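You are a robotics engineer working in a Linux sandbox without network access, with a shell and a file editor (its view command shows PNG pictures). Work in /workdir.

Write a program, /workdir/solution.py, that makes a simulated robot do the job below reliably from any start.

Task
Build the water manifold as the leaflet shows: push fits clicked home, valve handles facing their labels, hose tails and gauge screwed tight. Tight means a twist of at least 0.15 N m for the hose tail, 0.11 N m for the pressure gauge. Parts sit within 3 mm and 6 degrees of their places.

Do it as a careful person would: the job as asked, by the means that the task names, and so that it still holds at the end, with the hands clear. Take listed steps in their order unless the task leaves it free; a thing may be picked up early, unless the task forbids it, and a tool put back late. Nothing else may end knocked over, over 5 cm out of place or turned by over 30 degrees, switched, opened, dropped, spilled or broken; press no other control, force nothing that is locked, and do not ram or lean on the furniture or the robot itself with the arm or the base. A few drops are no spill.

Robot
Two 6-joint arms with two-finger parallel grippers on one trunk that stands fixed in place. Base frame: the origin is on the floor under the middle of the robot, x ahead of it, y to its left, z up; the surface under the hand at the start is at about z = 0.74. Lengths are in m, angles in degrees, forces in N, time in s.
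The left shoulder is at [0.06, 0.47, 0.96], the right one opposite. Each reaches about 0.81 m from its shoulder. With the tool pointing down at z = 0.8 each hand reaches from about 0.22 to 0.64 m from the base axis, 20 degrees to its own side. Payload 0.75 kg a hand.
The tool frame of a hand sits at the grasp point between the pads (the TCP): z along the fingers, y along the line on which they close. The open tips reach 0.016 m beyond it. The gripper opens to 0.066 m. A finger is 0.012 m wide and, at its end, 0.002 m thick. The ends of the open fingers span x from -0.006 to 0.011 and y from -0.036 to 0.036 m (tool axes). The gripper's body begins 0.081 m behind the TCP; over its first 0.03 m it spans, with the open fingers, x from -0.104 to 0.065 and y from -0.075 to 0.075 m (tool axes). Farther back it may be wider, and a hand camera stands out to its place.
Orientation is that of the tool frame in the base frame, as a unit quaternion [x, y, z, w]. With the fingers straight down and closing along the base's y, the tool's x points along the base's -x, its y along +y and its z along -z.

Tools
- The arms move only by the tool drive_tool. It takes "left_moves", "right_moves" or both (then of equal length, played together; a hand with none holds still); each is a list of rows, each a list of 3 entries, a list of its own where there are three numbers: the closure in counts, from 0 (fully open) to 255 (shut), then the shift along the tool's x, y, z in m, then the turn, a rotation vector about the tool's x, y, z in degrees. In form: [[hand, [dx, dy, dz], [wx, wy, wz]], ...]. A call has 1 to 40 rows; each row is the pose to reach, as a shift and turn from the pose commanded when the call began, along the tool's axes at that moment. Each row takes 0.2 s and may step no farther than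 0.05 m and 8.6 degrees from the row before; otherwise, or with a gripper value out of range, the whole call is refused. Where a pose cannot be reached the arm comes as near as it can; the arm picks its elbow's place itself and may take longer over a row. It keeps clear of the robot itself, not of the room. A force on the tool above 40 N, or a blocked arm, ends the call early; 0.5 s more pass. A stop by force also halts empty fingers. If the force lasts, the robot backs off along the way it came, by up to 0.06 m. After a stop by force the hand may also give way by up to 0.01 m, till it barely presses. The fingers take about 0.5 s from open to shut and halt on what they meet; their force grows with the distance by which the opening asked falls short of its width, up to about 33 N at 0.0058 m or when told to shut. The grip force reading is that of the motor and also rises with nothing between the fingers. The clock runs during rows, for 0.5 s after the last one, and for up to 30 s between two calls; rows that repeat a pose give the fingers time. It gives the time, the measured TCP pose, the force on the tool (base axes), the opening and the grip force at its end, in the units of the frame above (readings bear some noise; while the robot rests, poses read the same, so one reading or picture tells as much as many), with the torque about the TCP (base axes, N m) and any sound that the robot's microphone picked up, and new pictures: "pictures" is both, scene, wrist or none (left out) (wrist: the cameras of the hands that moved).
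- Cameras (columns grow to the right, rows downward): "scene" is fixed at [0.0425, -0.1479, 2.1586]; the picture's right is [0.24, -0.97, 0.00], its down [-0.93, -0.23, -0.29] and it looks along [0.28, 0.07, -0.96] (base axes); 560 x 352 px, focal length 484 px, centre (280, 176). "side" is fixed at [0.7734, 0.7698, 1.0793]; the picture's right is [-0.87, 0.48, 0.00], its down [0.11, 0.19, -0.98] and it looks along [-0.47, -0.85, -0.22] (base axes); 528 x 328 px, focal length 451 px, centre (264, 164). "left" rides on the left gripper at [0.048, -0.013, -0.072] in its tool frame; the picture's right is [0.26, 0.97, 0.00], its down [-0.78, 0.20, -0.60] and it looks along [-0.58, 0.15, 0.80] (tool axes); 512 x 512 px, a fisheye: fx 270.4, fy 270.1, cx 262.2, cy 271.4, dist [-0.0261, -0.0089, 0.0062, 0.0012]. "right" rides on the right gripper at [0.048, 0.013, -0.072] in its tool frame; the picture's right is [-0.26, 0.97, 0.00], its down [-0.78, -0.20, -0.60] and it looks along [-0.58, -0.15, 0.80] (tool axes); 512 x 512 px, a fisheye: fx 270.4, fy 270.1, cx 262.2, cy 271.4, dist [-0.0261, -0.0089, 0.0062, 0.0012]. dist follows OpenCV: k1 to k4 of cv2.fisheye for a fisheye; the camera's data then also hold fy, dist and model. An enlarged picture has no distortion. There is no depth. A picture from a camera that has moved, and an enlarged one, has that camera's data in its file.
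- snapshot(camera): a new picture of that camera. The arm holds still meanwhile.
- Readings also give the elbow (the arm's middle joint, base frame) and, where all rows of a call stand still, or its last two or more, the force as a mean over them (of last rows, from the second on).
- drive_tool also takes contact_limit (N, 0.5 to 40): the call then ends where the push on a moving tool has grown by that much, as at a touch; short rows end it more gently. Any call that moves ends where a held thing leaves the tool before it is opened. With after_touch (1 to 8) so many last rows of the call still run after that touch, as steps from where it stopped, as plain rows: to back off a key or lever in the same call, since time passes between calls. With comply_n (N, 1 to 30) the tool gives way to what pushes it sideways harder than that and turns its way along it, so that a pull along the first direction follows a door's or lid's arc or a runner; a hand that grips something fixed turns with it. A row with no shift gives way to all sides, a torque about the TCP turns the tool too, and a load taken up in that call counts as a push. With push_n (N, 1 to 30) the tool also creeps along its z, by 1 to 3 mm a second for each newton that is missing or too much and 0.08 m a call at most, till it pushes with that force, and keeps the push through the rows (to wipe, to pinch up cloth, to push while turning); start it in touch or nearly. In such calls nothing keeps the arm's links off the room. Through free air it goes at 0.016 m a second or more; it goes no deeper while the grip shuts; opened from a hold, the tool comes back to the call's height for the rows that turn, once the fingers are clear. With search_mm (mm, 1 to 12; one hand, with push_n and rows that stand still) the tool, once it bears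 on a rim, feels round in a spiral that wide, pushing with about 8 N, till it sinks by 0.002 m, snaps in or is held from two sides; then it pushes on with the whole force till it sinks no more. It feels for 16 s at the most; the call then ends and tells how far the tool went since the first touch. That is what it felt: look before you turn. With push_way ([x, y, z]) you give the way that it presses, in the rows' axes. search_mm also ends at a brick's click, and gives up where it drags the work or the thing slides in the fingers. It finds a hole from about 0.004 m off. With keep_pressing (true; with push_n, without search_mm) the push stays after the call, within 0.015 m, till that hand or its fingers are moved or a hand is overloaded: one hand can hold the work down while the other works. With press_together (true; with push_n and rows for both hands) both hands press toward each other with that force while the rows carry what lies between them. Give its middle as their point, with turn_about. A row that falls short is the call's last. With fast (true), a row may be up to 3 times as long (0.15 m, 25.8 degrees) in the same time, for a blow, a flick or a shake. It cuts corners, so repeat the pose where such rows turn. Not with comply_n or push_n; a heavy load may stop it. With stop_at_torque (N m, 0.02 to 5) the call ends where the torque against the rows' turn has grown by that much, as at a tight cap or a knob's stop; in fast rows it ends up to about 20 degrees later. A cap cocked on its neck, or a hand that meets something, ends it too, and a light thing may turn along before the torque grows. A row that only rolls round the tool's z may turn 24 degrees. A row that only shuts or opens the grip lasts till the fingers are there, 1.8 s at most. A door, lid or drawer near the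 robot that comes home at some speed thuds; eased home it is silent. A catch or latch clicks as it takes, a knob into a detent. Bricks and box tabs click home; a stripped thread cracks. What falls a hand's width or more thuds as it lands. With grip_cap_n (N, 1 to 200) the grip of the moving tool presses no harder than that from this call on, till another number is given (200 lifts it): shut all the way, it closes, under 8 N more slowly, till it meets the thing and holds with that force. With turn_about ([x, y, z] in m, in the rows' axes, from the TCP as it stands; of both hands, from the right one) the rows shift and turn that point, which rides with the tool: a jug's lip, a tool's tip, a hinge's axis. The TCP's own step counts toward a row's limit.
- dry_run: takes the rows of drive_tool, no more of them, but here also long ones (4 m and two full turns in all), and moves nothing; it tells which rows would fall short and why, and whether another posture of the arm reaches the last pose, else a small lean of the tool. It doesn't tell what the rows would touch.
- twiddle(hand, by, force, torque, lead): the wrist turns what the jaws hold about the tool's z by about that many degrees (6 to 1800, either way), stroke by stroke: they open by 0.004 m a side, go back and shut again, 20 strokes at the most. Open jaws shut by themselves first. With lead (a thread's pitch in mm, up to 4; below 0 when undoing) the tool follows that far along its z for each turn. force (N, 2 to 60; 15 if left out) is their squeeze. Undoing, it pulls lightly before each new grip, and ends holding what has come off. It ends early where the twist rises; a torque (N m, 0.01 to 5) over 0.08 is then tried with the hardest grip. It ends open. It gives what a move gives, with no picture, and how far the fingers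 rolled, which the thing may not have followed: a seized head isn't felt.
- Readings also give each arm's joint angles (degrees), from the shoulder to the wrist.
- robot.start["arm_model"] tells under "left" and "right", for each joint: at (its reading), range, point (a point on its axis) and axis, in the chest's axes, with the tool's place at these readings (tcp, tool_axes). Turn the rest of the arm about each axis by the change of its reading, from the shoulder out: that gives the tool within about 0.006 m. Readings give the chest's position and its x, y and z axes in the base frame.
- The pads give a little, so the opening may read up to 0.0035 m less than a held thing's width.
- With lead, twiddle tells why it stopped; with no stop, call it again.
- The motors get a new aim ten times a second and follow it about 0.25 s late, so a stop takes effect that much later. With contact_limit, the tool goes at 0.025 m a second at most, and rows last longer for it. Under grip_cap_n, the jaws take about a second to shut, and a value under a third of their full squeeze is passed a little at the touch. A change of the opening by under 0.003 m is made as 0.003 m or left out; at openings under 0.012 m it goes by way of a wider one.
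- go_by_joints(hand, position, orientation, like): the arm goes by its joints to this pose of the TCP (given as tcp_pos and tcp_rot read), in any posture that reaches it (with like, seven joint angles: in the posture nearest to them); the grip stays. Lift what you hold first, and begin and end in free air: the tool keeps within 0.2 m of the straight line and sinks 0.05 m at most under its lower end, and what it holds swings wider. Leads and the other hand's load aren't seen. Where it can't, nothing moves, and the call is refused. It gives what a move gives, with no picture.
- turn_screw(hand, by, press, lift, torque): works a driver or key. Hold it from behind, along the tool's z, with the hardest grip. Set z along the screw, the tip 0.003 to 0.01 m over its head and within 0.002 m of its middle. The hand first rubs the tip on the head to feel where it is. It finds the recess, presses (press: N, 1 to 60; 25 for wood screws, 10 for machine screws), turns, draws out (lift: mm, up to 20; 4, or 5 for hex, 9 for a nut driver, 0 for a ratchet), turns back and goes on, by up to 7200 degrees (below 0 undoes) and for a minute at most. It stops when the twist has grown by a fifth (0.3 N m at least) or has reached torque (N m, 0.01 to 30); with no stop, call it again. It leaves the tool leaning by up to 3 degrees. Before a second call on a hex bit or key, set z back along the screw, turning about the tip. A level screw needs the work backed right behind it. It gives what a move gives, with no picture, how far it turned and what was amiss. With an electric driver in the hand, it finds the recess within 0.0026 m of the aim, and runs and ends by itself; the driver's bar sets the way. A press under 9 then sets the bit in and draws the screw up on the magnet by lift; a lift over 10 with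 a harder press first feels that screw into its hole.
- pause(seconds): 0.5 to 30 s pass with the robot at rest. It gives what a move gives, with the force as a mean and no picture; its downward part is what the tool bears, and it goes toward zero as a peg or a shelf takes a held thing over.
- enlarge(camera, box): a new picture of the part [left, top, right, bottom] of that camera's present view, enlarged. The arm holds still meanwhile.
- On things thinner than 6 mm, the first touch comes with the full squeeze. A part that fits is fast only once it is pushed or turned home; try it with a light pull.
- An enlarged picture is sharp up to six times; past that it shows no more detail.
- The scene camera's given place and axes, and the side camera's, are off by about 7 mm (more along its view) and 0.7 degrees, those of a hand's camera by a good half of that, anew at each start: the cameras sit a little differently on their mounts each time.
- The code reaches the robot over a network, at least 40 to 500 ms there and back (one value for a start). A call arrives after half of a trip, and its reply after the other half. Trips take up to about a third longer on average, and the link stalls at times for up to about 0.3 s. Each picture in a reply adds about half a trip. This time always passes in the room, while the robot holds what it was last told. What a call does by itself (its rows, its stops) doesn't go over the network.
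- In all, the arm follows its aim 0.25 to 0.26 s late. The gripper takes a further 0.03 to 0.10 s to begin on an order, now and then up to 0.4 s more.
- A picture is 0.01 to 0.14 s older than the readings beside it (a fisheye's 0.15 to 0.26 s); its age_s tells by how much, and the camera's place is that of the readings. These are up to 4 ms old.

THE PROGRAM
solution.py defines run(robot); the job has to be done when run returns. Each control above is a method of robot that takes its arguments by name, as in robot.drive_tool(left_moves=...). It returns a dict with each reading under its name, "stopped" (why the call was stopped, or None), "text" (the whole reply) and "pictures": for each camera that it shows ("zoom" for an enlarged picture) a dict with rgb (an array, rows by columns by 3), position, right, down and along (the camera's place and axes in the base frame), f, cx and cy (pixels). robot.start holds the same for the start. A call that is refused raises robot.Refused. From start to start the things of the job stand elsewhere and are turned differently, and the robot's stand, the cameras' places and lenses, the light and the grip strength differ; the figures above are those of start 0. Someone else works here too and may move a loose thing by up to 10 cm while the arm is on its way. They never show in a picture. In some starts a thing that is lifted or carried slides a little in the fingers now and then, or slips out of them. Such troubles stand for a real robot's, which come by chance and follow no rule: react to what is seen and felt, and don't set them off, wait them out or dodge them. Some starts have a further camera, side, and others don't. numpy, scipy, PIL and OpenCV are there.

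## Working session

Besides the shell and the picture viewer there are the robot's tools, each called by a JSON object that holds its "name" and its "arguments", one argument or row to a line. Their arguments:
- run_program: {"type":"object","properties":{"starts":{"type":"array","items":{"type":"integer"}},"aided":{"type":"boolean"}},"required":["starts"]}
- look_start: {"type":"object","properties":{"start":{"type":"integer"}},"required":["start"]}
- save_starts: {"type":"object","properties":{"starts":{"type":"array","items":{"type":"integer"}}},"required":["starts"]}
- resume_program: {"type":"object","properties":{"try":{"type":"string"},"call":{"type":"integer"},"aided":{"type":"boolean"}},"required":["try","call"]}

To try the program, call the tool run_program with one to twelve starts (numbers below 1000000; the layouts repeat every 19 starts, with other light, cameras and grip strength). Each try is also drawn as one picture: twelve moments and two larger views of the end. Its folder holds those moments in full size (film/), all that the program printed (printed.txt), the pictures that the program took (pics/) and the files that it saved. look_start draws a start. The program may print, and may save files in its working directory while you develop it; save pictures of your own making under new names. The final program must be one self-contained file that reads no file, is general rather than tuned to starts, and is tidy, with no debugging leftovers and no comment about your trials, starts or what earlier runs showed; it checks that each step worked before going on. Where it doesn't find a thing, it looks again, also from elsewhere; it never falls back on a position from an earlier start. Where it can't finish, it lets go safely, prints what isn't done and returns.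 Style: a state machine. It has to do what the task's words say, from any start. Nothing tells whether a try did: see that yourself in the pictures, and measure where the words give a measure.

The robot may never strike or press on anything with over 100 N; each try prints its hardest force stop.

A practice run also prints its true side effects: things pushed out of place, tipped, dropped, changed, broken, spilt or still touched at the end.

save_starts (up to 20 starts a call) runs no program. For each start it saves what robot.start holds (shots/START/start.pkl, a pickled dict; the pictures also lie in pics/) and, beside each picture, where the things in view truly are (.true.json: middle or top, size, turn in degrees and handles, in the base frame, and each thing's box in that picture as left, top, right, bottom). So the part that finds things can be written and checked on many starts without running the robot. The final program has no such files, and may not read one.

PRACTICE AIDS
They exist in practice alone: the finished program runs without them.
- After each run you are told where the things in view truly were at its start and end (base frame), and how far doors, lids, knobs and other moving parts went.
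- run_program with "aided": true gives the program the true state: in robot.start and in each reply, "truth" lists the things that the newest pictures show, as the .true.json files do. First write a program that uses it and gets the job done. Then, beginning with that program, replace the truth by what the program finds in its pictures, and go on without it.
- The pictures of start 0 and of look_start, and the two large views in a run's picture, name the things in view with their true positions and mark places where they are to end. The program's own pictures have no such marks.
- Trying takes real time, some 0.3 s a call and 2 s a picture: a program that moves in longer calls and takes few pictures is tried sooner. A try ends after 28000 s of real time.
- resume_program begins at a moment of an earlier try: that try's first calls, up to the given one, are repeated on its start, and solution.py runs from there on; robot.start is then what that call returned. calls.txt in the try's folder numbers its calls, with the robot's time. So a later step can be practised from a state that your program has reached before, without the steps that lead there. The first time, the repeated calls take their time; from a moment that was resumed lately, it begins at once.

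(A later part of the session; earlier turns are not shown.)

```bash
cd /workdir && ls -la . src dev && wc -l src/* dev/*.py && cat build.py
```

```text
.:
total 124
drwxr-xr-x  8 agent agent  4096 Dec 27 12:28 .
drwxr-xr-x 22 root  root   4096 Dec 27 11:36 ..
-rw-r--r--  1 agent agent   390 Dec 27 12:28 build.py
drwxr-xr-x  3 agent agent  4096 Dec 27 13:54 dev
drwxr-xr-x  2 agent agent  4096 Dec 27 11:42 pics
drwxr-xr-x 45 agent agent  4096 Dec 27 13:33 runs
drwxr-xr-x 21 agent agent  4096 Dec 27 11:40 shots
-rw-r--r--  1 agent agent 85633 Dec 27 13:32 solution.py
drwxr-xr-x  2 agent agent  4096 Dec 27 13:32 src
drwxr-xr-x  3 agent agent  4096 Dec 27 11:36 start0

dev:
total 202136
drwxr-xr-x 3 agent agent      4096 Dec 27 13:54 .
drwxr-xr-x 8 agent agent      4096 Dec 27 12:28 ..
drwxr-xr-x 2 agent agent      4096 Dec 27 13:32 __pycache__
-rw-r--r-- 1 agent agent      3950 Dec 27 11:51 base.py
-rw-r--r-- 1 agent agent      7089 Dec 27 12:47 bundle.py
-rw-r--r-- 1 agent agent    308724 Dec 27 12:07 cal13.pkl
-rw-r--r-- 1 agent agent 206251424 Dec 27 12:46 close.pkl
-rw-r--r-- 1 agent agent      4288 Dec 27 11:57 dbg.py
-rw-r--r-- 1 agent agent      9074 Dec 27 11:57 fit.py
-rwxr-xr-x 1 agent agent       290 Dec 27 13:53 lg.sh
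-rw-r--r-- 1 agent agent      1999 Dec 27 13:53 log.py
-rw-r--r-- 1 agent agent    133432 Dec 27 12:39 looks.pkl
-rw-r--r-- 1 agent agent      1108 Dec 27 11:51 mv.py
-rw-r--r-- 1 agent agent       778 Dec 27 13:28 pick.py
-rw-r--r-- 1 agent agent      4356 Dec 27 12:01 pm.py
-rw-r--r-- 1 agent agent      5942 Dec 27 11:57 shapes.py
-rw-r--r-- 1 agent agent     76777 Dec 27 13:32 sol.py
-rw-r--r-- 1 agent agent      1258 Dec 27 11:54 t1.py
-rw-r--r-- 1 agent agent       847 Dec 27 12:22 t10.py
-rw-r--r-- 1 agent agent       847 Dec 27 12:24 t11.py
-rw-r--r-- 1 agent agent      1768 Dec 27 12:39 t12.py
-rw-r--r-- 1 agent agent       480 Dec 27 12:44 t13.py
-rw-r--r-- 1 agent agent      1175 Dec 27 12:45 t14.py
-rw-r--r-- 1 agent agent       936 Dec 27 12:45 t15.py
-rw-r--r-- 1 agent agent      1084 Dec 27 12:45 t16.py
-rw-r--r-- 1 agent agent       814 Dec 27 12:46 t17.py
-rw-r--r-- 1 agent agent      2801 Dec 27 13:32 t18.py
-rw-r--r-- 1 agent agent      1054 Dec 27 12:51 t19.py
-rw-r--r-- 1 agent agent       834 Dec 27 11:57 t2.py
-rw-r--r-- 1 agent agent      1204 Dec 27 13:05 t20.py
-rw-r--r-- 1 agent agent      1159 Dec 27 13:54 t21.py
-rw-r--r-- 1 agent agent       802 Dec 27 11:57 t3.py
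-rw-r--r-- 1 agent agent      1594 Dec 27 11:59 t4.py
-rw-r--r-- 1 agent agent      2031 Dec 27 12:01 t5.py
-rw-r--r-- 1 agent agent       960 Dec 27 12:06 t6.py
-rw-r--r-- 1 agent agent      1648 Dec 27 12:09 t7.py
-rw-r--r-- 1 agent agent       404 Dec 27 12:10 t8.py
-rw-r--r-- 1 agent agent      1262 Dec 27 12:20 t9.py
-rw-r--r-- 1 agent agent      2007 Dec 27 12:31 truth.py
-rw-r--r-- 1 agent agent      2240 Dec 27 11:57 wm.py
-rw-r--r-- 1 agent agent      3095 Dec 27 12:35 x1.py
-rw-r--r-- 1 agent agent      5731 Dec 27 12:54 x2.py
-rw-r--r-- 1 agent agent      1529 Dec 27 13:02 x3.py
-rw-r--r-- 1 agent agent      9191 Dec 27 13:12 x4.py
-rw-r--r-- 1 agent agent      6884 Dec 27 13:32 x5.py

src:
total 96
drwxr-xr-x 2 agent agent  4096 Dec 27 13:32 .
drwxr-xr-x 8 agent agent  4096 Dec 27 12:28 ..
-rw-r--r-- 1 agent agent  3131 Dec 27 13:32 00_geometry.py
-rw-r--r-- 1 agent agent  7191 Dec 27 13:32 10_shapes.py
-rw-r--r-- 1 agent agent 10404 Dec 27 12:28 20_fitting.py
-rw-r--r-- 1 agent agent  9959 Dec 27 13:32 30_models.py
-rw-r--r-- 1 agent agent 11871 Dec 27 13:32 40_arm.py
-rw-r--r-- 1 agent agent 18892 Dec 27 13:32 50_planning.py
-rw-r--r-- 1 agent agent  2775 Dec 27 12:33 60_survey.py
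-rw-r--r-- 1 agent agent 12554 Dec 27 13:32 70_hands.py
   112 src/00_geometry.py
   157 src/10_shapes.py
   202 src/20_fitting.py
   170 src/30_models.py
   225 src/40_arm.py
   342 src/50_planning.py
    58 src/60_survey.py
   235 src/70_hands.py
    74 dev/base.py
    74 dev/bundle.py
    60 dev/dbg.py
   187 dev/fit.py
    38 dev/log.py
    20 dev/mv.py
    10 dev/pick.py
    53 dev/pm.py
   122 dev/shapes.py
  1501 dev/sol.py
    20 dev/t1.py
    12 dev/t10.py
    16 dev/t11.py
    30 dev/t12.py
     9 dev/t13.py
    17 dev/t14.py
    12 dev/t15.py
    20 dev/t16.py
    15 dev/t17.py
    50 dev/t18.py
    17 dev/t19.py
    15 dev/t2.py
    16 dev/t20.py
    25 dev/t21.py
    16 dev/t3.py
    25 dev/t4.py
    28 dev/t5.py
    14 dev/t6.py
    24 dev/t7.py
    10 dev/t8.py
    20 dev/t9.py
    30 dev/truth.py
    32 dev/wm.py
    40 dev/x1.py
    94 dev/x2.py
    25 dev/x3.py
   143 dev/x4.py
   109 dev/x5.py
  4524 total
"""build.py [extra.py ...]: joins src/*.py into dev/sol.py; with extras (or 'final') also into solution.py"""
import glob,sys
s=''.join(open(f).read() for f in sorted(glob.glob('/workdir/src/[0-9]*.py')))
open('/workdir/dev/sol.py','w').write(s)
if sys.argv[1:]:
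    open('/workdir/solution.py','w').write(s.rstrip()+'\n'+''.join('\n\n'+open(f).read() for f in sys.argv[1:] if f!='final'))
```

```bash
cd /workdir && cat src/00_geometry.py src/10_shapes.py
```

```text
"""Builds the water manifold of the leaflet.

The steps, in the leaflet's order: three risers and the gauge adaptor are pushed into the
manifold, the valves onto the risers, the strainer washers are laid into the valves, the hose
tails and the gauge are screwed tight.

Everything is placed in the board's frame: its origin lies on the table under the middle of the
manifold, x points away from the labels and z up. Shapes of the board and the parts are fitted
to the pictures; the same fits calibrate each arm as it works. Lengths are in metres and angles
in degrees, unless said otherwise. Poses are 4 x 4 matrices.
"""
import itertools
import re

import cv2
import numpy as np
from scipy.sparse.csgraph import dijkstra
from scipy.spatial import ConvexHull
from scipy.spatial.transform import Rotation

MM = 1e-3
rad, deg, norm = np.radians, np.degrees, np.linalg.norm


# ---------------------------------------------------------------------------------- geometry
def unit(v):
    v = np.asarray(v, float)
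    return v / norm(v, axis=-1, keepdims=True)


def shift(x=0.0, y=0.0, z=0.0):
    T = np.tile(np.eye(4), np.broadcast(x, y, z).shape + (1, 1))
    T[..., 0, 3], T[..., 1, 3], T[..., 2, 3] = x, y, z
    return T


def turn(axis, angle):
    T = np.tile(np.eye(4), np.shape(angle) + (1, 1))
    i, j = (axis + 1) % 3, (axis + 2) % 3
    T[..., i, i] = T[..., j, j] = np.cos(rad(angle))
    T[..., j, i] = np.sin(rad(angle))
    T[..., i, j] = -T[..., j, i]
    return T


def rx(angle):
    return turn(0, angle)


def ry(angle):
    return turn(1, angle)


def rz(angle):
    return turn(2, angle)


def pose(rotation, position):
    T = shift(*position)
    T[:3, :3] = rotation
    return T


def inv(T):
    back = T.copy()
    back[..., :3, :3] = np.swapaxes(T[..., :3, :3], -1, -2)
    back[..., :3, 3] = -np.einsum('...ij,...j->...i', back[..., :3, :3], T[..., :3, 3])
    return back


def apply(T, points):
    return np.asarray(points) @ T[:3, :3].T + T[:3, 3]


def twist(d):
    """The pose of a shift and a rotation vector (in radians)."""
    return pose(Rotation.from_rotvec(d[3:]).as_matrix(), d[:3])


def untwist(T):
    return np.r_[T[:3, 3], Rotation.from_matrix(T[:3, :3]).as_rotvec()]


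def adjoint(T):
    """Takes a small motion in the frame T to the same motion in T's parent frame."""
    R = T[:3, :3]
    return np.block([[R, np.cross(T[:3, 3], R.T).T], [np.zeros((3, 3)), R]])


def spread(mm, degrees, frame=None):
    """A covariance of small motions, given along the axes of a frame and about its origin."""
    A = np.eye(6) if frame is None else adjoint(frame)
    return A @ np.diag(np.r_[np.ones(3) * mm * MM, np.ones(3) * rad(degrees)] ** 2) @ A.T


def angle_between(a, b):
    return deg(np.arccos(np.clip(np.sum(unit(a) * unit(b), axis=-1), -1, 1)))


def wrap(angle):
    return (angle + 180) % 360 - 180


def heading(v):
    return deg(np.arctan2(v[..., 1], v[..., 0]))


def tool_turn(azimuth, lean, roll=0):
    """Fingers that lean from straight down toward the azimuth; at roll 0 the camera is underneath."""
    return rz(azimuth) @ ry(180 - np.asarray(lean)) @ rz(roll)


# ------------------------------------------------------------------------------------ shapes
COLOURS = dict(
    unknown=(120, 120, 120), pvc=(98, 50, 32), board=(138, 106, 68), wood=(196, 160, 100),
    cleat=(150, 100, 64), table=(186, 198, 186), red=(185, 42, 44), blue=(42, 84, 170),
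    yellow=(212, 180, 44), white=(215, 215, 212), grey=(135, 138, 138), black=(16, 16, 16),
    brass=(150, 112, 32), steel=(150, 148, 140), hole=(52, 36, 22), bore=(30, 17, 12),
    shade=(50, 50, 50), finger=(14, 14, 14))
MAT = {name: i for i, name in enumerate(COLOURS)}


class Revolved:
    """A solid of revolution about its own z. The profile runs from the bottom over the
    outside to the top: (z, r, material of the stretch that ends here), in mm."""

    def __init__(self, profile, frame=shift()):
        self.profile, self.frame, self.back = profile, frame, np.linalg.inv(frame)
        self.z, self.r = (np.array([p[k] for p in profile], float) * MM for k in (0, 1))
        self.mat = np.array([MAT[p[2]] for p in profile[1:]])
        self.centre = apply(frame, [0, 0, (self.z.min() + self.z.max()) / 2])
        self.size = np.hypot(np.ptp(self.z) / 2, self.r.max())
        dz, dr = np.diff(self.z), np.diff(self.r)
        self.flat = np.abs(dz) < 1e-7
        self.slope = dr / np.where(self.flat, 1, dz)
        self.normal = unit(np.stack([dz, -dr], 1))

    def moved(self, T):
        return Revolved(self.profile, T @ self.frame)

    def hit(self, eye, rays):
        o, d = apply(self.back, eye), rays @ self.back[:3, :3].T
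        k, z0, z1, r0, r1 = self.slope, self.z[:-1], self.z[1:], self.r[:-1], self.r[1:]
        dz = d[:, 2:] + 1e-12
        ro = r0 + k * (o[2] - z0)
        a = (d[:, :1] ** 2 + d[:, 1:2] ** 2) - (k * dz) ** 2 + 1e-14
        b = (d[:, :2] @ o[:2])[:, None] - ro * k * dz
        disc = b * b - a * (o[0] ** 2 + o[1] ** 2 - ro * ro)
        root = np.sqrt(np.maximum(disc, 0))
        best = np.full(a.shape, np.inf)
        for t in ((-b - root) / a, (-b + root) / a):
            z = o[2] + t * dz
            ok = (disc > 0) & (t > 0) & ((z - z0) * (z - z1) <= 0) & ~self.flat
            best = np.where(ok & (t < best), t, best)
        t = (z0 - o[2]) / dz
        r = np.hypot(o[0] + t * d[:, :1], o[1] + t * d[:, 1:2])
        best = np.where(self.flat & (t > 0) & ((r - r0) * (r - r1) <= 0), t, best)
        i = best.argmin(1)
        t = best[np.arange(len(d)), i]
        out = unit(o[:2] + np.where(np.isfinite(t), t, 0)[:, None] * d[:, :2] + 1e-12)
        normal = np.concatenate([out * self.normal[i, :1], self.normal[i, 1:]], 1)
        return t, self.mat[i], normal @ self.back[:3, :3]

    def outline(self, eye, step):
        o = apply(self.back, eye)
        points, tangents = [], []
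        for z, r in zip(self.z, self.r):
            if r > 0:
                n = max(10, int(2 * np.pi * r / step))
                a = np.arange(n) * (2 * np.pi / n)
                points.append(np.stack([r * np.cos(a), r * np.sin(a), 0 * a + z], 1))
                tangents.append(np.stack([-np.sin(a), np.cos(a), 0 * a], 1))
        for i in np.flatnonzero(~self.flat & (self.normal[:, 0] > 0)):
            c = (self.r[i] + self.slope[i] * (o[2] - self.z[i])) / (np.hypot(o[0], o[1]) + 1e-9)
            r, z = self.r[i:i + 2], self.z[i:i + 2]
            for a in np.arctan2(o[1], o[0]) + np.arccos(c) * np.array([1, -1]) if abs(c) < 1 else ():
                add_line(points, tangents, *np.stack([r * np.cos(a), r * np.sin(a), z], 1), step)
        return apply(self.frame, np.vstack(points)), np.vstack(tangents) @ self.frame[:3, :3].T


class Convex:
    """The convex hull of some corners (in mm)."""

    def __init__(self, corners, material):
        self.corners = np.array(corners, float) * MM
        self.mat = MAT[material]
        self.centre = (self.corners.min(0) + self.corners.max(0)) / 2
        self.size = norm(self.corners - self.centre, axis=1).max()
        hull = ConvexHull(self.corners)
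        self.planes = np.unique(hull.equations.round(7), axis=0)
        self.edges = [np.intersect1d(hull.simplices[i], hull.simplices[j])
                      for i, near in enumerate(hull.neighbors) for j in near
                      if i < j and hull.equations[i, :3] @ hull.equations[j, :3] < 0.999]

    def hit(self, eye, rays):
        rate = rays @ self.planes[:, :3].T + 1e-13
        t = -(self.planes[:, :3] @ eye + self.planes[:, 3]) / rate
        entry = np.where(rate < 0, t, -np.inf)
        near, far = entry.max(1), np.where(rate > 0, t, np.inf).min(1)
        return (np.where((near <= far) & (near > 0), near, np.inf), np.full(len(rays), self.mat),
                self.planes[entry.argmax(1), :3])

    def outline(self, eye, step):
        points, tangents = [], []
        for edge in self.edges:
            add_line(points, tangents, *self.corners[edge], step)
        return np.vstack(points), np.vstack(tangents)


def add_line(points, tangents, a, b, step):
    length = np.sqrt((b - a) @ (b - a))
    n = int(length / step + 0.6)
    points.append(a + (b - a) * ((np.arange(n) + 0.5) / max(n, 1))[:, None])
    tangents.append(np.repeat((b - a)[None] / length, n, 0))


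def cuboid(x, y, z, material):
    return Convex(list(itertools.product(x, y, z)), material)


def cast(bodies, rays):
    """The first hit of rays from the origin on bodies [(solids, pose)]: depth, material, normal."""
    depth, mat, normal = np.full(len(rays), np.inf), np.zeros(len(rays), int), np.zeros((len(rays), 3))
    for solids, T in bodies:
        eye, local = -T[:3, 3] @ T[:3, :3], rays @ T[:3, :3]
        for solid in solids:
            to = solid.centre - eye
            along = local @ to
            i = np.flatnonzero((to @ to - along ** 2 < solid.size ** 2) & (along > -solid.size))
            if len(i):
                t, m, n = solid.hit(eye, local[i])
                first = t < depth[i]
                i = i[first]
                depth[i], mat[i], normal[i] = t[first], m[first], n[first] @ T[:3, :3].T
    return depth, mat, normal


class Block:
    """A box, or a cylinder along its z, that the hands keep clear of."""

    def __init__(self, frame, half, is_round=False):
        self.frame, self.back, self.half, self.is_round = frame, inv(frame), np.array(half), is_round

    def moved(self, T):
        return Block(T @ self.frame, self.half, self.is_round)

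    def distance(self, points):
        x, y, z = self.back[:3, :3] @ points.T + self.back[:3, 3:]
        z = np.abs(z) - self.half[2]
        if self.is_round:
            x = np.sqrt(x * x + y * y) - self.half[0]
            y = np.minimum(x, 0)
            inside = np.maximum(x, z)
        else:
            x, y = np.abs(x) - self.half[0], np.abs(y) - self.half[1]
            inside = np.maximum(np.maximum(x, y), z)
        x, y, z = np.maximum(x, 0), np.maximum(y, 0), np.maximum(z, 0)
        return np.sqrt(x * x + y * y + z * z) + np.minimum(inside, 0)


def box(x, y, z):
    ranges = np.array([x, y, z]) * MM
    return Block(shift(*ranges.mean(1)), np.abs(np.diff(ranges)[:, 0]) / 2)


def drum(z0, z1, r):
    return Block(shift(z=(z0 + z1) / 2 * MM), np.array([r, r, (z1 - z0) / 2]) * MM, True)
```

```bash
cd /workdir && cat src/20_fitting.py src/30_models.py
```

```text
# ---------------------------------------------------------------- fitting shapes to pictures
def features(rgb):
    """Red and blue against green, and brightness: logarithms, so that light cancels in a contrast."""
    log = np.log(np.asarray(rgb, np.float32) + 12)
    r, g, b = log[..., 0], log[..., 1], log[..., 2]
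    return np.stack([r - g, b - g, 0.1 * (r + g + b)], -1)


LOOKS = features(list(COLOURS.values()))


def lookup(image, uv):
    flat = (uv.reshape(-1, 2) - 0.5).astype(np.float32)
    rows = np.resize(flat, (len(flat) // 1024 + 1, 1024, 2))
    values = cv2.remap(image, rows, None, cv2.INTER_LINEAR, borderMode=cv2.BORDER_REPLICATE)
    return values.reshape(rows.shape[0] * 1024, -1)[:len(flat)].reshape(uv.shape[:-1] + (-1,))


class View:
    """A picture with its camera's optics."""

    def __init__(self, picture):
        self.rgb = picture['rgb']
        self.size = np.array(self.rgb.shape[1::-1])
        self.f = picture['f']
        self.focal = np.array([self.f, picture.get('fy', self.f)])
        self.centre = np.array([picture['cx'], picture['cy']])
        self.fisheye = np.array(picture['dist']) if picture.get('model') == 'fisheye' else None
        u, _, v = np.linalg.svd(np.array([picture[k] for k in ('right', 'down', 'along')], float).T)
        self.stated = pose(u @ v, picture['position'])
        self.blurred = {}

    def bend(self, angle):
        k, a = self.fisheye, np.minimum(angle, 1.3) ** 2
        return 1 + a * (k[0] + a * (k[1] + a * (k[2] + a * k[3])))

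    def project(self, points):
        if self.fisheye is None:
            return self.centre + self.focal * points[..., :2] / np.maximum(points[..., 2:], 1e-4)
        r = np.maximum(np.hypot(points[..., :1], points[..., 1:2]), 1e-12)
        angle = np.arctan2(r, points[..., 2:])
        return self.centre + self.focal * points[..., :2] * (angle * self.bend(angle) / r)

    def rays(self, uv):
        xy = (uv - self.centre) / self.focal
        if self.fisheye is None:
            return unit(np.concatenate([xy, np.ones_like(xy[..., :1])], -1))
        angle = r = np.maximum(np.hypot(xy[..., :1], xy[..., 1:]), 1e-12)
        for _ in range(4):
            angle = r / self.bend(angle)
        return np.concatenate([xy / r * np.sin(angle), np.cos(angle)], -1)

    def smooth(self, sigma):
        """The colours and the features of the picture, blurred."""
        if sigma not in self.blurred:
            if sigma > 1.2:
                rgb, look = self.smooth(1.2)
                self.blurred[sigma] = rgb, cv2.GaussianBlur(look, (0, 0), sigma)
            else:
                rgb = cv2.GaussianBlur(self.rgb.astype(np.float32), (0, 0), sigma)
                self.blurred[sigma] = rgb, features(rgb)
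        return self.blurred[sigma]

    def shows(self, uv, margin=4):
        u, v = uv[..., 0], uv[..., 1]
        ok = (u > margin) & (v > margin) & (u < self.size[0] - margin) & (v < self.size[1] - margin)
        if self.fisheye is not None:
            ok &= np.hypot(u - self.centre[0], v - self.centre[1]) < 1.06 * self.f - margin
        return ok


class Edges:
    """The edges of a body that a view should show, with the contrast expected across each."""

    def __init__(self, view, solids, T, others, pitch=5.0, most=1000):
        eye = inv(T)[:3, 3]
        lines = [s.outline(eye, pitch * max(norm(s.centre - eye) - 0.4 * s.size, 0.08) / view.f)
                 for s in solids]
        points, tangent = (np.vstack(column) for column in zip(*lines))
        seen = apply(T, points)
        uv, far = view.project(seen), norm(seen, axis=1)
        bodies = [(solids, T)] + list(others)
        i = np.flatnonzero(view.shows(uv) & (seen[:, 2] > 0.01))
        i = i[np.linspace(0, len(i) - 1, min(len(i), 4 * most)).astype(int)]
        i = i[cast(bodies, seen[i] / far[i, None])[0] > far[i] - 0.6 * MM]
        i = i[np.linspace(0, len(i) - 1, min(len(i), 2 * most)).astype(int)]
        along = view.project(apply(T, points[i] + 1e-4 * tangent[i])) - uv[i]
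        across = unit(along[:, ::-1] * [1, -1] + 1e-12)
        beside = cast(bodies, view.rays(np.vstack([uv[i] + 1.5 * across, uv[i] - 1.5 * across])))
        (da, db), (ma, mb), (na, nb) = (np.split(column, 2) for column in beside)
        da, db = np.minimum(da, 9), np.minimum(db, 9)
        keep = (ma != mb) | (np.abs(da - db) > 0.004 + 0.02 * far[i]) | ((na * nb).sum(1) < 0.75)
        keep &= np.abs(np.minimum(da, db) - far[i]) < 0.005 + 8 * far[i] / view.f
        keep &= norm(along, axis=1) > 0.25e-4 * view.f / far[i]
        if np.all(solids[0].mat == MAT['finger']):
            keep &= (points[i, 2] > -0.03) & (np.minimum(ma, mb) == MAT['unknown'])
            ma, mb = (np.where(m == MAT['unknown'], MAT['white'], m) for m in (ma, mb))
        else:
            keep &= (ma != MAT['finger']) & (mb != MAT['finger'])
        self.view, self.points, self.across = view, points[i][keep], across[keep]
        contrast = LOOKS[ma[keep]] - LOOKS[mb[keep]]
        self.strength = norm(contrast, axis=1)
        self.signed = (np.minimum(ma, mb)[keep] > 0) & (self.strength > 0.07)
        self.way = unit(contrast + 1e-9)

    def place(self, T):
        """The edges' pixels, and how these move with a small motion of the body."""
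        steps = np.vstack([np.zeros(3), 1e-5 * np.eye(3)])
        uv = self.view.project(apply(T, self.points[:, None] + steps))
        moves = np.swapaxes(uv[:, 1:] - uv[:, :1], 1, 2) / 1e-5
        return uv[:, 0], np.concatenate([moves, np.cross(self.points[:, None], moves)], 2)

    def match(self, contrast):
        """How well measured contrasts (edges by trials by features) suit the expected ones, 0 to 1."""
        size = np.sqrt(np.einsum('ijk,ijk->ij', contrast, contrast)) + 1e-6
        part = (contrast @ self.way[:, :, None].astype(np.float32))[..., 0]
        signed = np.maximum(part, 0) * (0.3 + 0.7 * (part / size) ** 2)
        scale = np.clip(0.35 * self.strength, 0.04, 0.3)[:, None].astype(np.float32)
        return np.where(self.signed[:, None], signed / (signed + scale), 0.6 * size / (size + 0.1))

    def candidates(self, T, reach):
        """Up to three edges of the picture across each model edge: offsets in pixels and their worth."""
        uv = self.view.project(apply(T, self.points))
        s = np.arange(-reach - 2, reach + 2.01, 0.5)
        line = uv[:, None] + s[:, None] * self.across[:, None]
        aside = self.across[:, None, ::-1] * [1.3, -1.3]
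        colours, looks = (sum(lookup(image, line + k * aside) for k in (-1, 0, 1)) / 3
                          for image in self.view.smooth(0.8))
        worth = self.match(looks[:, 6:] - looks[:, :-6])[:, 1:-1]
        slope = norm(colours[:, 2:] - colours[:, :-2], axis=2)[:, 2:-2]
        before, here, after = slope[:, :-2], slope[:, 1:-1], slope[:, 2:]
        worth = worth * ((here >= before) & (here > after)) * here / (here + 1.5)
        offset = s[4:-4] + 0.25 * (after - before) / np.maximum(2 * here - before - after, 1e-6)
        best = np.argsort(-worth, axis=1)[:, :3]
        return uv, np.take_along_axis(offset, best, 1), np.take_along_axis(worth, best, 1)


class Fit:
    """A body's pose in the camera's frame, its covariance, and the share of its edges that were found."""

    def __init__(self, T, cov, share, count):
        self.T, self.cov, self.share, self.count = T, cov, share, count


def search(views, solids, T, cov, others=(), rounds=6, trials=300):
    """Coarse alignment: draws poses from the prior and narrows in on those that suit the pictures."""
    random = np.random.default_rng(1)
    sets = [e for e in (Edges(v, solids, T, others, 8, 130) for v in views) if len(e.points) > 4]
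    if not sets:
        return T
    placed = [e.place(T) for e in sets]
    prior = np.linalg.inv(cov)
    mean, wide = np.zeros(6), cov
    for k in range(rounds):
        d = mean + random.standard_normal((trials * (3 if k == 0 else 1), 6)) @ np.linalg.cholesky(wide).T
        d[0] = mean
        score, total = 0, 0
        for e, (uv, J) in zip(sets, placed):
            blur = np.sqrt(((J @ wide) * J).sum() / len(J) / 2)
            sigma = min((1.2, 2.0, 3.0, 4.5), key=lambda s: abs(s - 0.3 * blur))
            look, across = e.view.smooth(sigma)[1], (1.4 * sigma * e.across[:, None]).astype(np.float32)
            at = (uv[:, None] + (J @ d.T).transpose(0, 2, 1)).astype(np.float32)
            contrast = lookup(look, at + across) - lookup(look, at - across)
            score = score + (e.match(contrast) * e.view.shows(at)).sum(0)
            total += len(uv)
        score = score / total - 0.002 * ((d @ prior) * d).sum(1)
        elite = d[np.argsort(-score)[:trials // 15]]
        mean = elite[:6].mean(0)
        wide = 0.7 * np.cov(elite.T) + 0.15 * wide
    return T @ twist(elite[0])


def refine(views, solids, T, cov, others=(), start=None, reaches=(7, 3), pitch=5.0):
    """Fine alignment on the pictures' edges, with the prior (T, cov)."""
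    prior, now = np.linalg.inv(cov), T if start is None else start
    info, found, count = prior, 0, 0
    for reach in reaches:
        sets = [e for e in (Edges(v, solids, now, others, pitch) for v in views) if len(e.points) > 4]
        if not sets:
            break
        seen = [e.candidates(now, reach) for e in sets]
        for sigma in np.geomspace(0.6 * reach, max(0.7, 0.15 * reach), 5):
            info, pull, found, count = prior.copy(), -prior @ untwist(inv(T) @ now), 0, 0
            for e, (origin, offset, worth) in zip(sets, seen):
                uv, J = e.place(now)
                miss = offset - ((uv - origin) * e.across).sum(1)[:, None]
                weight = worth * np.exp(-0.25 * (miss / sigma) ** 2)
                i = np.arange(len(uv)), weight.argmax(1)
                miss, weight, J = miss[i], weight[i], np.einsum('ni,nik->nk', e.across, J)
                info += J.T @ (J * weight[:, None]) * 0.3
                pull += J.T @ (weight * miss) * 0.3
                votes = np.where(e.signed, 1, 0.4)
                found += np.minimum(weight / np.where(e.signed, 0.3, 0.15), 1) @ votes
                count += votes.sum()
            now = now @ twist(np.linalg.solve(info, pull))
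    return Fit(now, np.linalg.inv(info), found / max(count, 1), count)


def align(views, solids, T, cov, others=()):
    return refine(views, solids, T, cov, others, search(views, solids, T, cov, others))


# ------------------------------------------------------------------- the board and the parts
BOARD_TOP, STRIP_TOP, PLATE_TOP, PIPE_AXIS, SOCKET_TOP = 12, 24, 26, 47.5, 80     # mm
SOCKET_X, SOCKET_Y = 12, (127.5, 42.5, -42.5, -127.5)
STRIPS = ((15, 250, 95, ((-70, 13.5), (0, 13.5), (70, 13.5))),      # x, y, half length, holes
          (15, -250, 95, ((-70, 8.5), (0, 8.5), (70, 8.5))),
          (-15, -320, 65, ((-40, 13.5), (40, 7))))
PIPE_FRAME = shift(SOCKET_X * MM, 0, PIPE_AXIS * MM) @ rx(-90)


def sleeve(z0, z1, r, material, frame, edge=0):
    corners = ((z0, 0), (z0, r - edge), (z0 + edge, r), (z1 - edge, r), (z1, r - edge), (z1, 0))
    return Revolved([c + (material,) for c in dict.fromkeys(corners)], frame)


def socket_solid(y):
    profile = [(-24, 16.65, 'pvc'), (-1.2, 16.65, 'pvc'), (0, 15.5, 'pvc'), (0, 13.8, 'pvc'), (-1.1, 12.7, 'pvc'),
               (-18, 12.7, 'bore'), (-18, 0, 'bore')]
    return Revolved(profile, shift(SOCKET_X * MM, y * MM, SOCKET_TOP * MM))


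def board_solids():
    solids = [cuboid((-55, 55), (-190, 190), (BOARD_TOP, PLATE_TOP), 'wood'),
              cuboid((-185, 145), (-400, 400), (0, BOARD_TOP), 'board'),
              Revolved([(-167.5, 15.2, 'pvc'), (166, 15.2, 'pvc')], PIPE_FRAME),
              sleeve(166, 186, 18.6, 'blue', PIPE_FRAME, 1.5), sleeve(-185.5, -167.5, 18.6, 'pvc', PIPE_FRAME, 1.5),
              sleeve(78, 92, 16.4, 'steel', PIPE_FRAME), sleeve(-92, -78, 16.4, 'steel', PIPE_FRAME)]
    for y, label in zip(SOCKET_Y, ('red', 'blue', 'yellow', 'white')):
        solids += [cuboid((-48, -28), (y - 35, y + 35), (PLATE_TOP, PLATE_TOP + 0.2), label),
                   sleeve(y - 28.2, y + 28.2, 16.7, 'pvc', PIPE_FRAME), socket_solid(y)]
    for x, y, half, holes in STRIPS:
        solids.append(cuboid((x - half, x + half), (y - 20, y + 20), (BOARD_TOP, STRIP_TOP), 'wood'))
        solids += [Revolved([(STRIP_TOP + 0.05, r, 'hole'), (STRIP_TOP + 0.05, 0, 'hole')],
                            shift((x + along) * MM, y * MM)) for along, r in holes]
    return solids


BOARD = board_solids()
TABLE = [cuboid((-225, 580), (-620, 615), (-30, 0), 'table')]
SUPPORTS = [box((-225, 580), (-620, 615), (-60, 0)), box((-185, 145), (-400, 400), (-60, BOARD_TOP)),
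            box((-55, 55), (-190, 190), (0, PLATE_TOP))]
SUPPORTS += [box((x - half, x + half), (y - 20, y + 20), (0, STRIP_TOP)) for x, y, half, _ in STRIPS]
SUPPORTS += [box((x * 25, x * 67), (y * 160, y * 202), (0, 21)) for x in (-1, 1) for y in (-1, 1)]
FIXTURES = SUPPORTS + [drum(-186, 186, 18).moved(PIPE_FRAME), box((-600, 900), (640, 900), (-60, 900))]
FIXTURES += [drum(PIPE_AXIS, SOCKET_TOP, 16.6).moved(shift(SOCKET_X * MM, y * MM)) for y in SOCKET_Y]


class Kind:
    """A kind of part. Its frame has z along its axis, pointing up once it is fitted, and its origin
    at its lower end. Sizes are given in mm.

    hull: (z0, z1, r) of the drums that contain it. stations: (z, r, cost) of the places to grip it.
    lying: (tilt, roll) of the ways it rests on its side. seat: how deep it goes into or over the
    part below it. squeeze: the force to hold it with.
    """

    def __init__(self, name, family, solids, hull, stations, lying, seat, squeeze=200, handle=(), backs=(0, 4, 8, 11)):
        self.name, self.family, self.solids, self.squeeze = name, family, solids, squeeze
        self.length, self.seat = hull[-1][1] * MM, seat * MM
        self.radius = max(r for _, _, r in hull) * MM
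        self.stations, self.backs = np.array(stations) * [MM, MM, 1], np.array(backs) * MM
        self.blocks = [drum(*d) for d in hull] + [box(*b) for b in handle]
        self.is_round = not handle
        self.sure = 0.35
        self.middle = np.array([0, 0, self.length / 2])
        self.size = np.hypot(self.length / 2, self.radius) + 0.005 * bool(handle)
        ring = rad(np.arange(0, 360, 30))
        rims = [(r * np.cos(a), r * np.sin(a), z) for *ends, r in hull for z in ends for a in ring]
        self.corners = np.array(rims + [c for b in handle for c in itertools.product(*b)]) * MM
        self.upright = self.resting(shift())
        self.upside_down = self.resting(ry(180))
        self.lying = [self.resting(ry(tilt) @ rz(roll)) for tilt, roll in lying]

    def resting(self, T):
        """The part, turned by T, on the plane z = 0 with its middle over the origin."""
        x, y, _ = apply(T, self.middle)
        return shift(-x, -y, -apply(T, self.corners)[:, 2].min()) @ T


def riser_kind(colour, n):
    profile = [(15, 0, 'bore'), (15, 10.1, 'bore'), (0, 10.1, 'bore'), (0, 11.45, 'pvc'), (0.9, 12.35, 'pvc'),
               (n - 33.2, 12.35, 'pvc'), (n - 20.9, 12.35, colour), (n - 0.9, 12.35, 'pvc'), (n, 11.45, 'pvc'),
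               (n, 10.1, 'pvc'), (n - 15, 10.1, 'bore'), (n - 15, 0, 'bore')]
    stations = [(z, 12.5, abs(z - 0.5 * n - 8) / 60) for z in np.arange(n - 11, 10, -11)]
    return Kind(colour + ' riser', 'riser', [Revolved(profile)], [(0, n, 12.5)], stations, [(90, 0)], 18)


def valve_kind(colour):
    profile = [(18, 0, 'bore'), (18, 12.7, 'bore'), (1.1, 12.7, 'bore'), (0, 13.8, 'pvc'), (0, 15.5, 'pvc'),
               (1.2, 16.65, 'pvc'), (18.3, 16.65, 'pvc'), (22.1, 19.45, 'pvc'), (44.2, 19.45, 'pvc'), (50.9, 12.9, 'pvc'),
               (62.3, 12.9, 'pvc'), (63.1, 12.1, 'pvc'), (63.1, 9, 'pvc'), (48, 9, 'bore'), (48, 0, 'bore')]
    handle = (-35.6, -27.9), (-4.8, 4.8), (12.8, 55.2)
    solids = [Revolved(profile), cuboid(*handle, colour),
              Revolved([(17, 7.8, colour), (27.9, 7.8, colour)], shift(z=34 * MM) @ ry(-90))]
    return Kind(colour + ' valve', 'valve', solids, [(0, 20, 16.7), (20, 46, 19.5), (46, 50, 17), (50, 63, 13)],
                [(33, 19.5, 0), (9, 16.7, 0.8)], [(90, 116), (90, -116)], 18,
                handle=[handle, ((-28, -18), (-7.5, 7.5), (26.5, 41.5))])


RISERS = [riser_kind('red', 55), riser_kind('blue', 72), riser_kind('yellow', 90)]
VALVES = [valve_kind(colour) for colour in ('red', 'blue', 'yellow')]
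ADAPTOR = Kind('gauge adaptor', 'adaptor', [Revolved(
    [(0, 0, 'blue'), (0, 11.5, 'blue'), (1, 12.45, 'blue'), (18.5, 12.45, 'blue'), (18.5, 16.65, 'blue'),
     (43.5, 16.65, 'blue'), (44.3, 15.9, 'blue'), (44.3, 10.4, 'blue'), (44.3, 6.25, 'brass'), (32, 6.25, 'black'),
     (32, 0, 'black')])],
    [(0, 18.5, 12.5), (18.5, 44.3, 16.7)], [(33, 16.7, 0), (27, 16.7, 0.1), (9, 12.5, 1)], [(90, 0)], 18)
WASHER = Kind('strainer washer', 'washer', [Revolved(
    [(0, 0, 'steel'), (0, 5, 'steel'), (2.5, 6.85, 'steel'), (11.2, 6.85, 'steel'), (11.2, 12, 'black'),
     (17.8, 12, 'black'), (17.8, 6.85, 'black'), (11.3, 6.85, 'black'), (11.3, 0, 'white')])],
    [(0, 11, 6.9), (11, 17.8, 12)], [(14.5, 12, 0)], [(67, 0)], 11.2, squeeze=3, backs=(9, 11, 12.5))
TAIL = Kind('hose tail', 'tail', [Revolved(
    [(15.2, 0, 'shade'), (15.2, 13.45, 'shade'), (0, 13.45, 'shade'), (0, 16.8, 'grey'), (1.2, 18.2, 'grey'),
     (17.8, 18.2, 'grey'), (19.1, 17.2, 'grey'), (19.1, 6.4, 'grey'), (26.3, 6.4, 'grey'), (26.3, 7.6, 'grey'),
     (33.2, 6.25, 'grey'), (33.2, 7.6, 'grey'), (40.2, 6.25, 'grey'), (40.2, 7.6, 'grey'), (46.9, 6.25, 'grey'),
     (46.9, 4.8, 'grey'), (35, 4.8, 'shade'), (35, 0, 'shade')])],
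    [(0, 19, 18.2), (19, 44, 7.6), (44, 47, 6.3)], [(10, 18, 0), (33, 7.5, 0.8)], [(111, 0)], 15.2)
GAUGE = Kind('pressure gauge', 'gauge', [Revolved(
    [(0, 0, 'brass'), (0, 5, 'brass'), (1, 6, 'brass'), (9.6, 6, 'brass'), (9.6, 8.7, 'brass'), (16, 8.7, 'brass'),
     (16, 19.5, 'black'), (17.5, 21, 'black'), (34.5, 21, 'black'), (36.3, 19.2, 'black'), (36.3, 0, 'white')])],
    [(0, 9.6, 6), (9.6, 16, 9.5), (16, 36.3, 21)], [(27, 21, 0)], [(90, 0)], 8)
KINDS = RISERS + [ADAPTOR] + VALVES + [WASHER, TAIL, GAUGE]


# ---------------------------------------------------------------------------------- the hand
WIDEST = 0.066
FINGER = ((15, (-1.1, 9), 0, 1), (-35, (-18.6, 19), 4.7, 18.2),      # z, x range, inner face, thickness
          (-50, (-24, 29), 6.1, 24), (-81, (-24, 29), 6.1, 24))


def finger_solids(opening, sections=FINGER, grow=1.0):
    y = opening / MM / 2
    return [Convex([(x + np.sign(x - 4) * grow, side * (y + face), z + grow) for z, xs, inner, thick in sections
                    for x in xs for face in (inner - grow, inner + thick + grow)], 'finger') for side in (-1, 1)]


def hand_spheres():
    """Groups of spheres (x, y, z, r, jaw) that cover the hand; those with a jaw ride with that finger."""
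    def row(a, b, n):
        return list(np.linspace(a, b, n))
    groups = []
    for s in (-1, 1):
        groups.append([p for x0, x1 in ((-5, -5), (2.5, 3), (10, 11)) for p in
                       row((x0, s, 15, 1, s), (x1, 5 * s, -4, 4.5, s), 5)])
        groups.append([p for x0, x1 in ((-6, -16), (3, 2), (11, 21)) for p in
                       row((x0, 7.5 * s, -11, 7, s), (x1, 17 * s, -45, 13, s), 4)]
                      + [(x, 18 * s, -66, 16, s) for x in (-11, 13)])
        groups.append([(x, s * y, -94, 21, 0) for x in (-15, 12) for y in (12, 37, 62)])
    groups.append([(54, y, -76, 15, 0) for y in (-13, 13)] + [(36, 0, -84, 14, 0)])
    groups.append([(x, y, z, 21, 0) for x, z in ((-100, -111), (-75, -122)) for y in (-11, 11)]
                  + [(-45, 0, -128, 22, 0)])
    groups.append([(-5, 0, -122, 32, 0), (0, 0, -160, 46, 0), (0, 0, -200, 46, 0)])
    return [np.array(group, float) * [MM, MM, MM, MM, 1] for group in groups]


HAND = hand_spheres()


def tidy(kind, T):
    """The same pose, with a round part turned about its axis so that its y is level."""
    if not kind.is_round:
        return T
    tilt = angle_between(T[:3, 2], [0, 0, 1])
    return shift(*T[:3, 3]) @ rz(heading(T[:3, 2])) @ ry(tilt) @ rz(-heading(T[:3, 2]) * (tilt < 20))


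def upright_to(T, place):
    """The place, turned about its axis to be as near to T as it can."""
    turned = (inv(place) @ T)[:2, :2]
    return place @ rz(deg(np.arctan2(turned[1, 0] - turned[0, 1], turned[0, 0] + turned[1, 1])))
```

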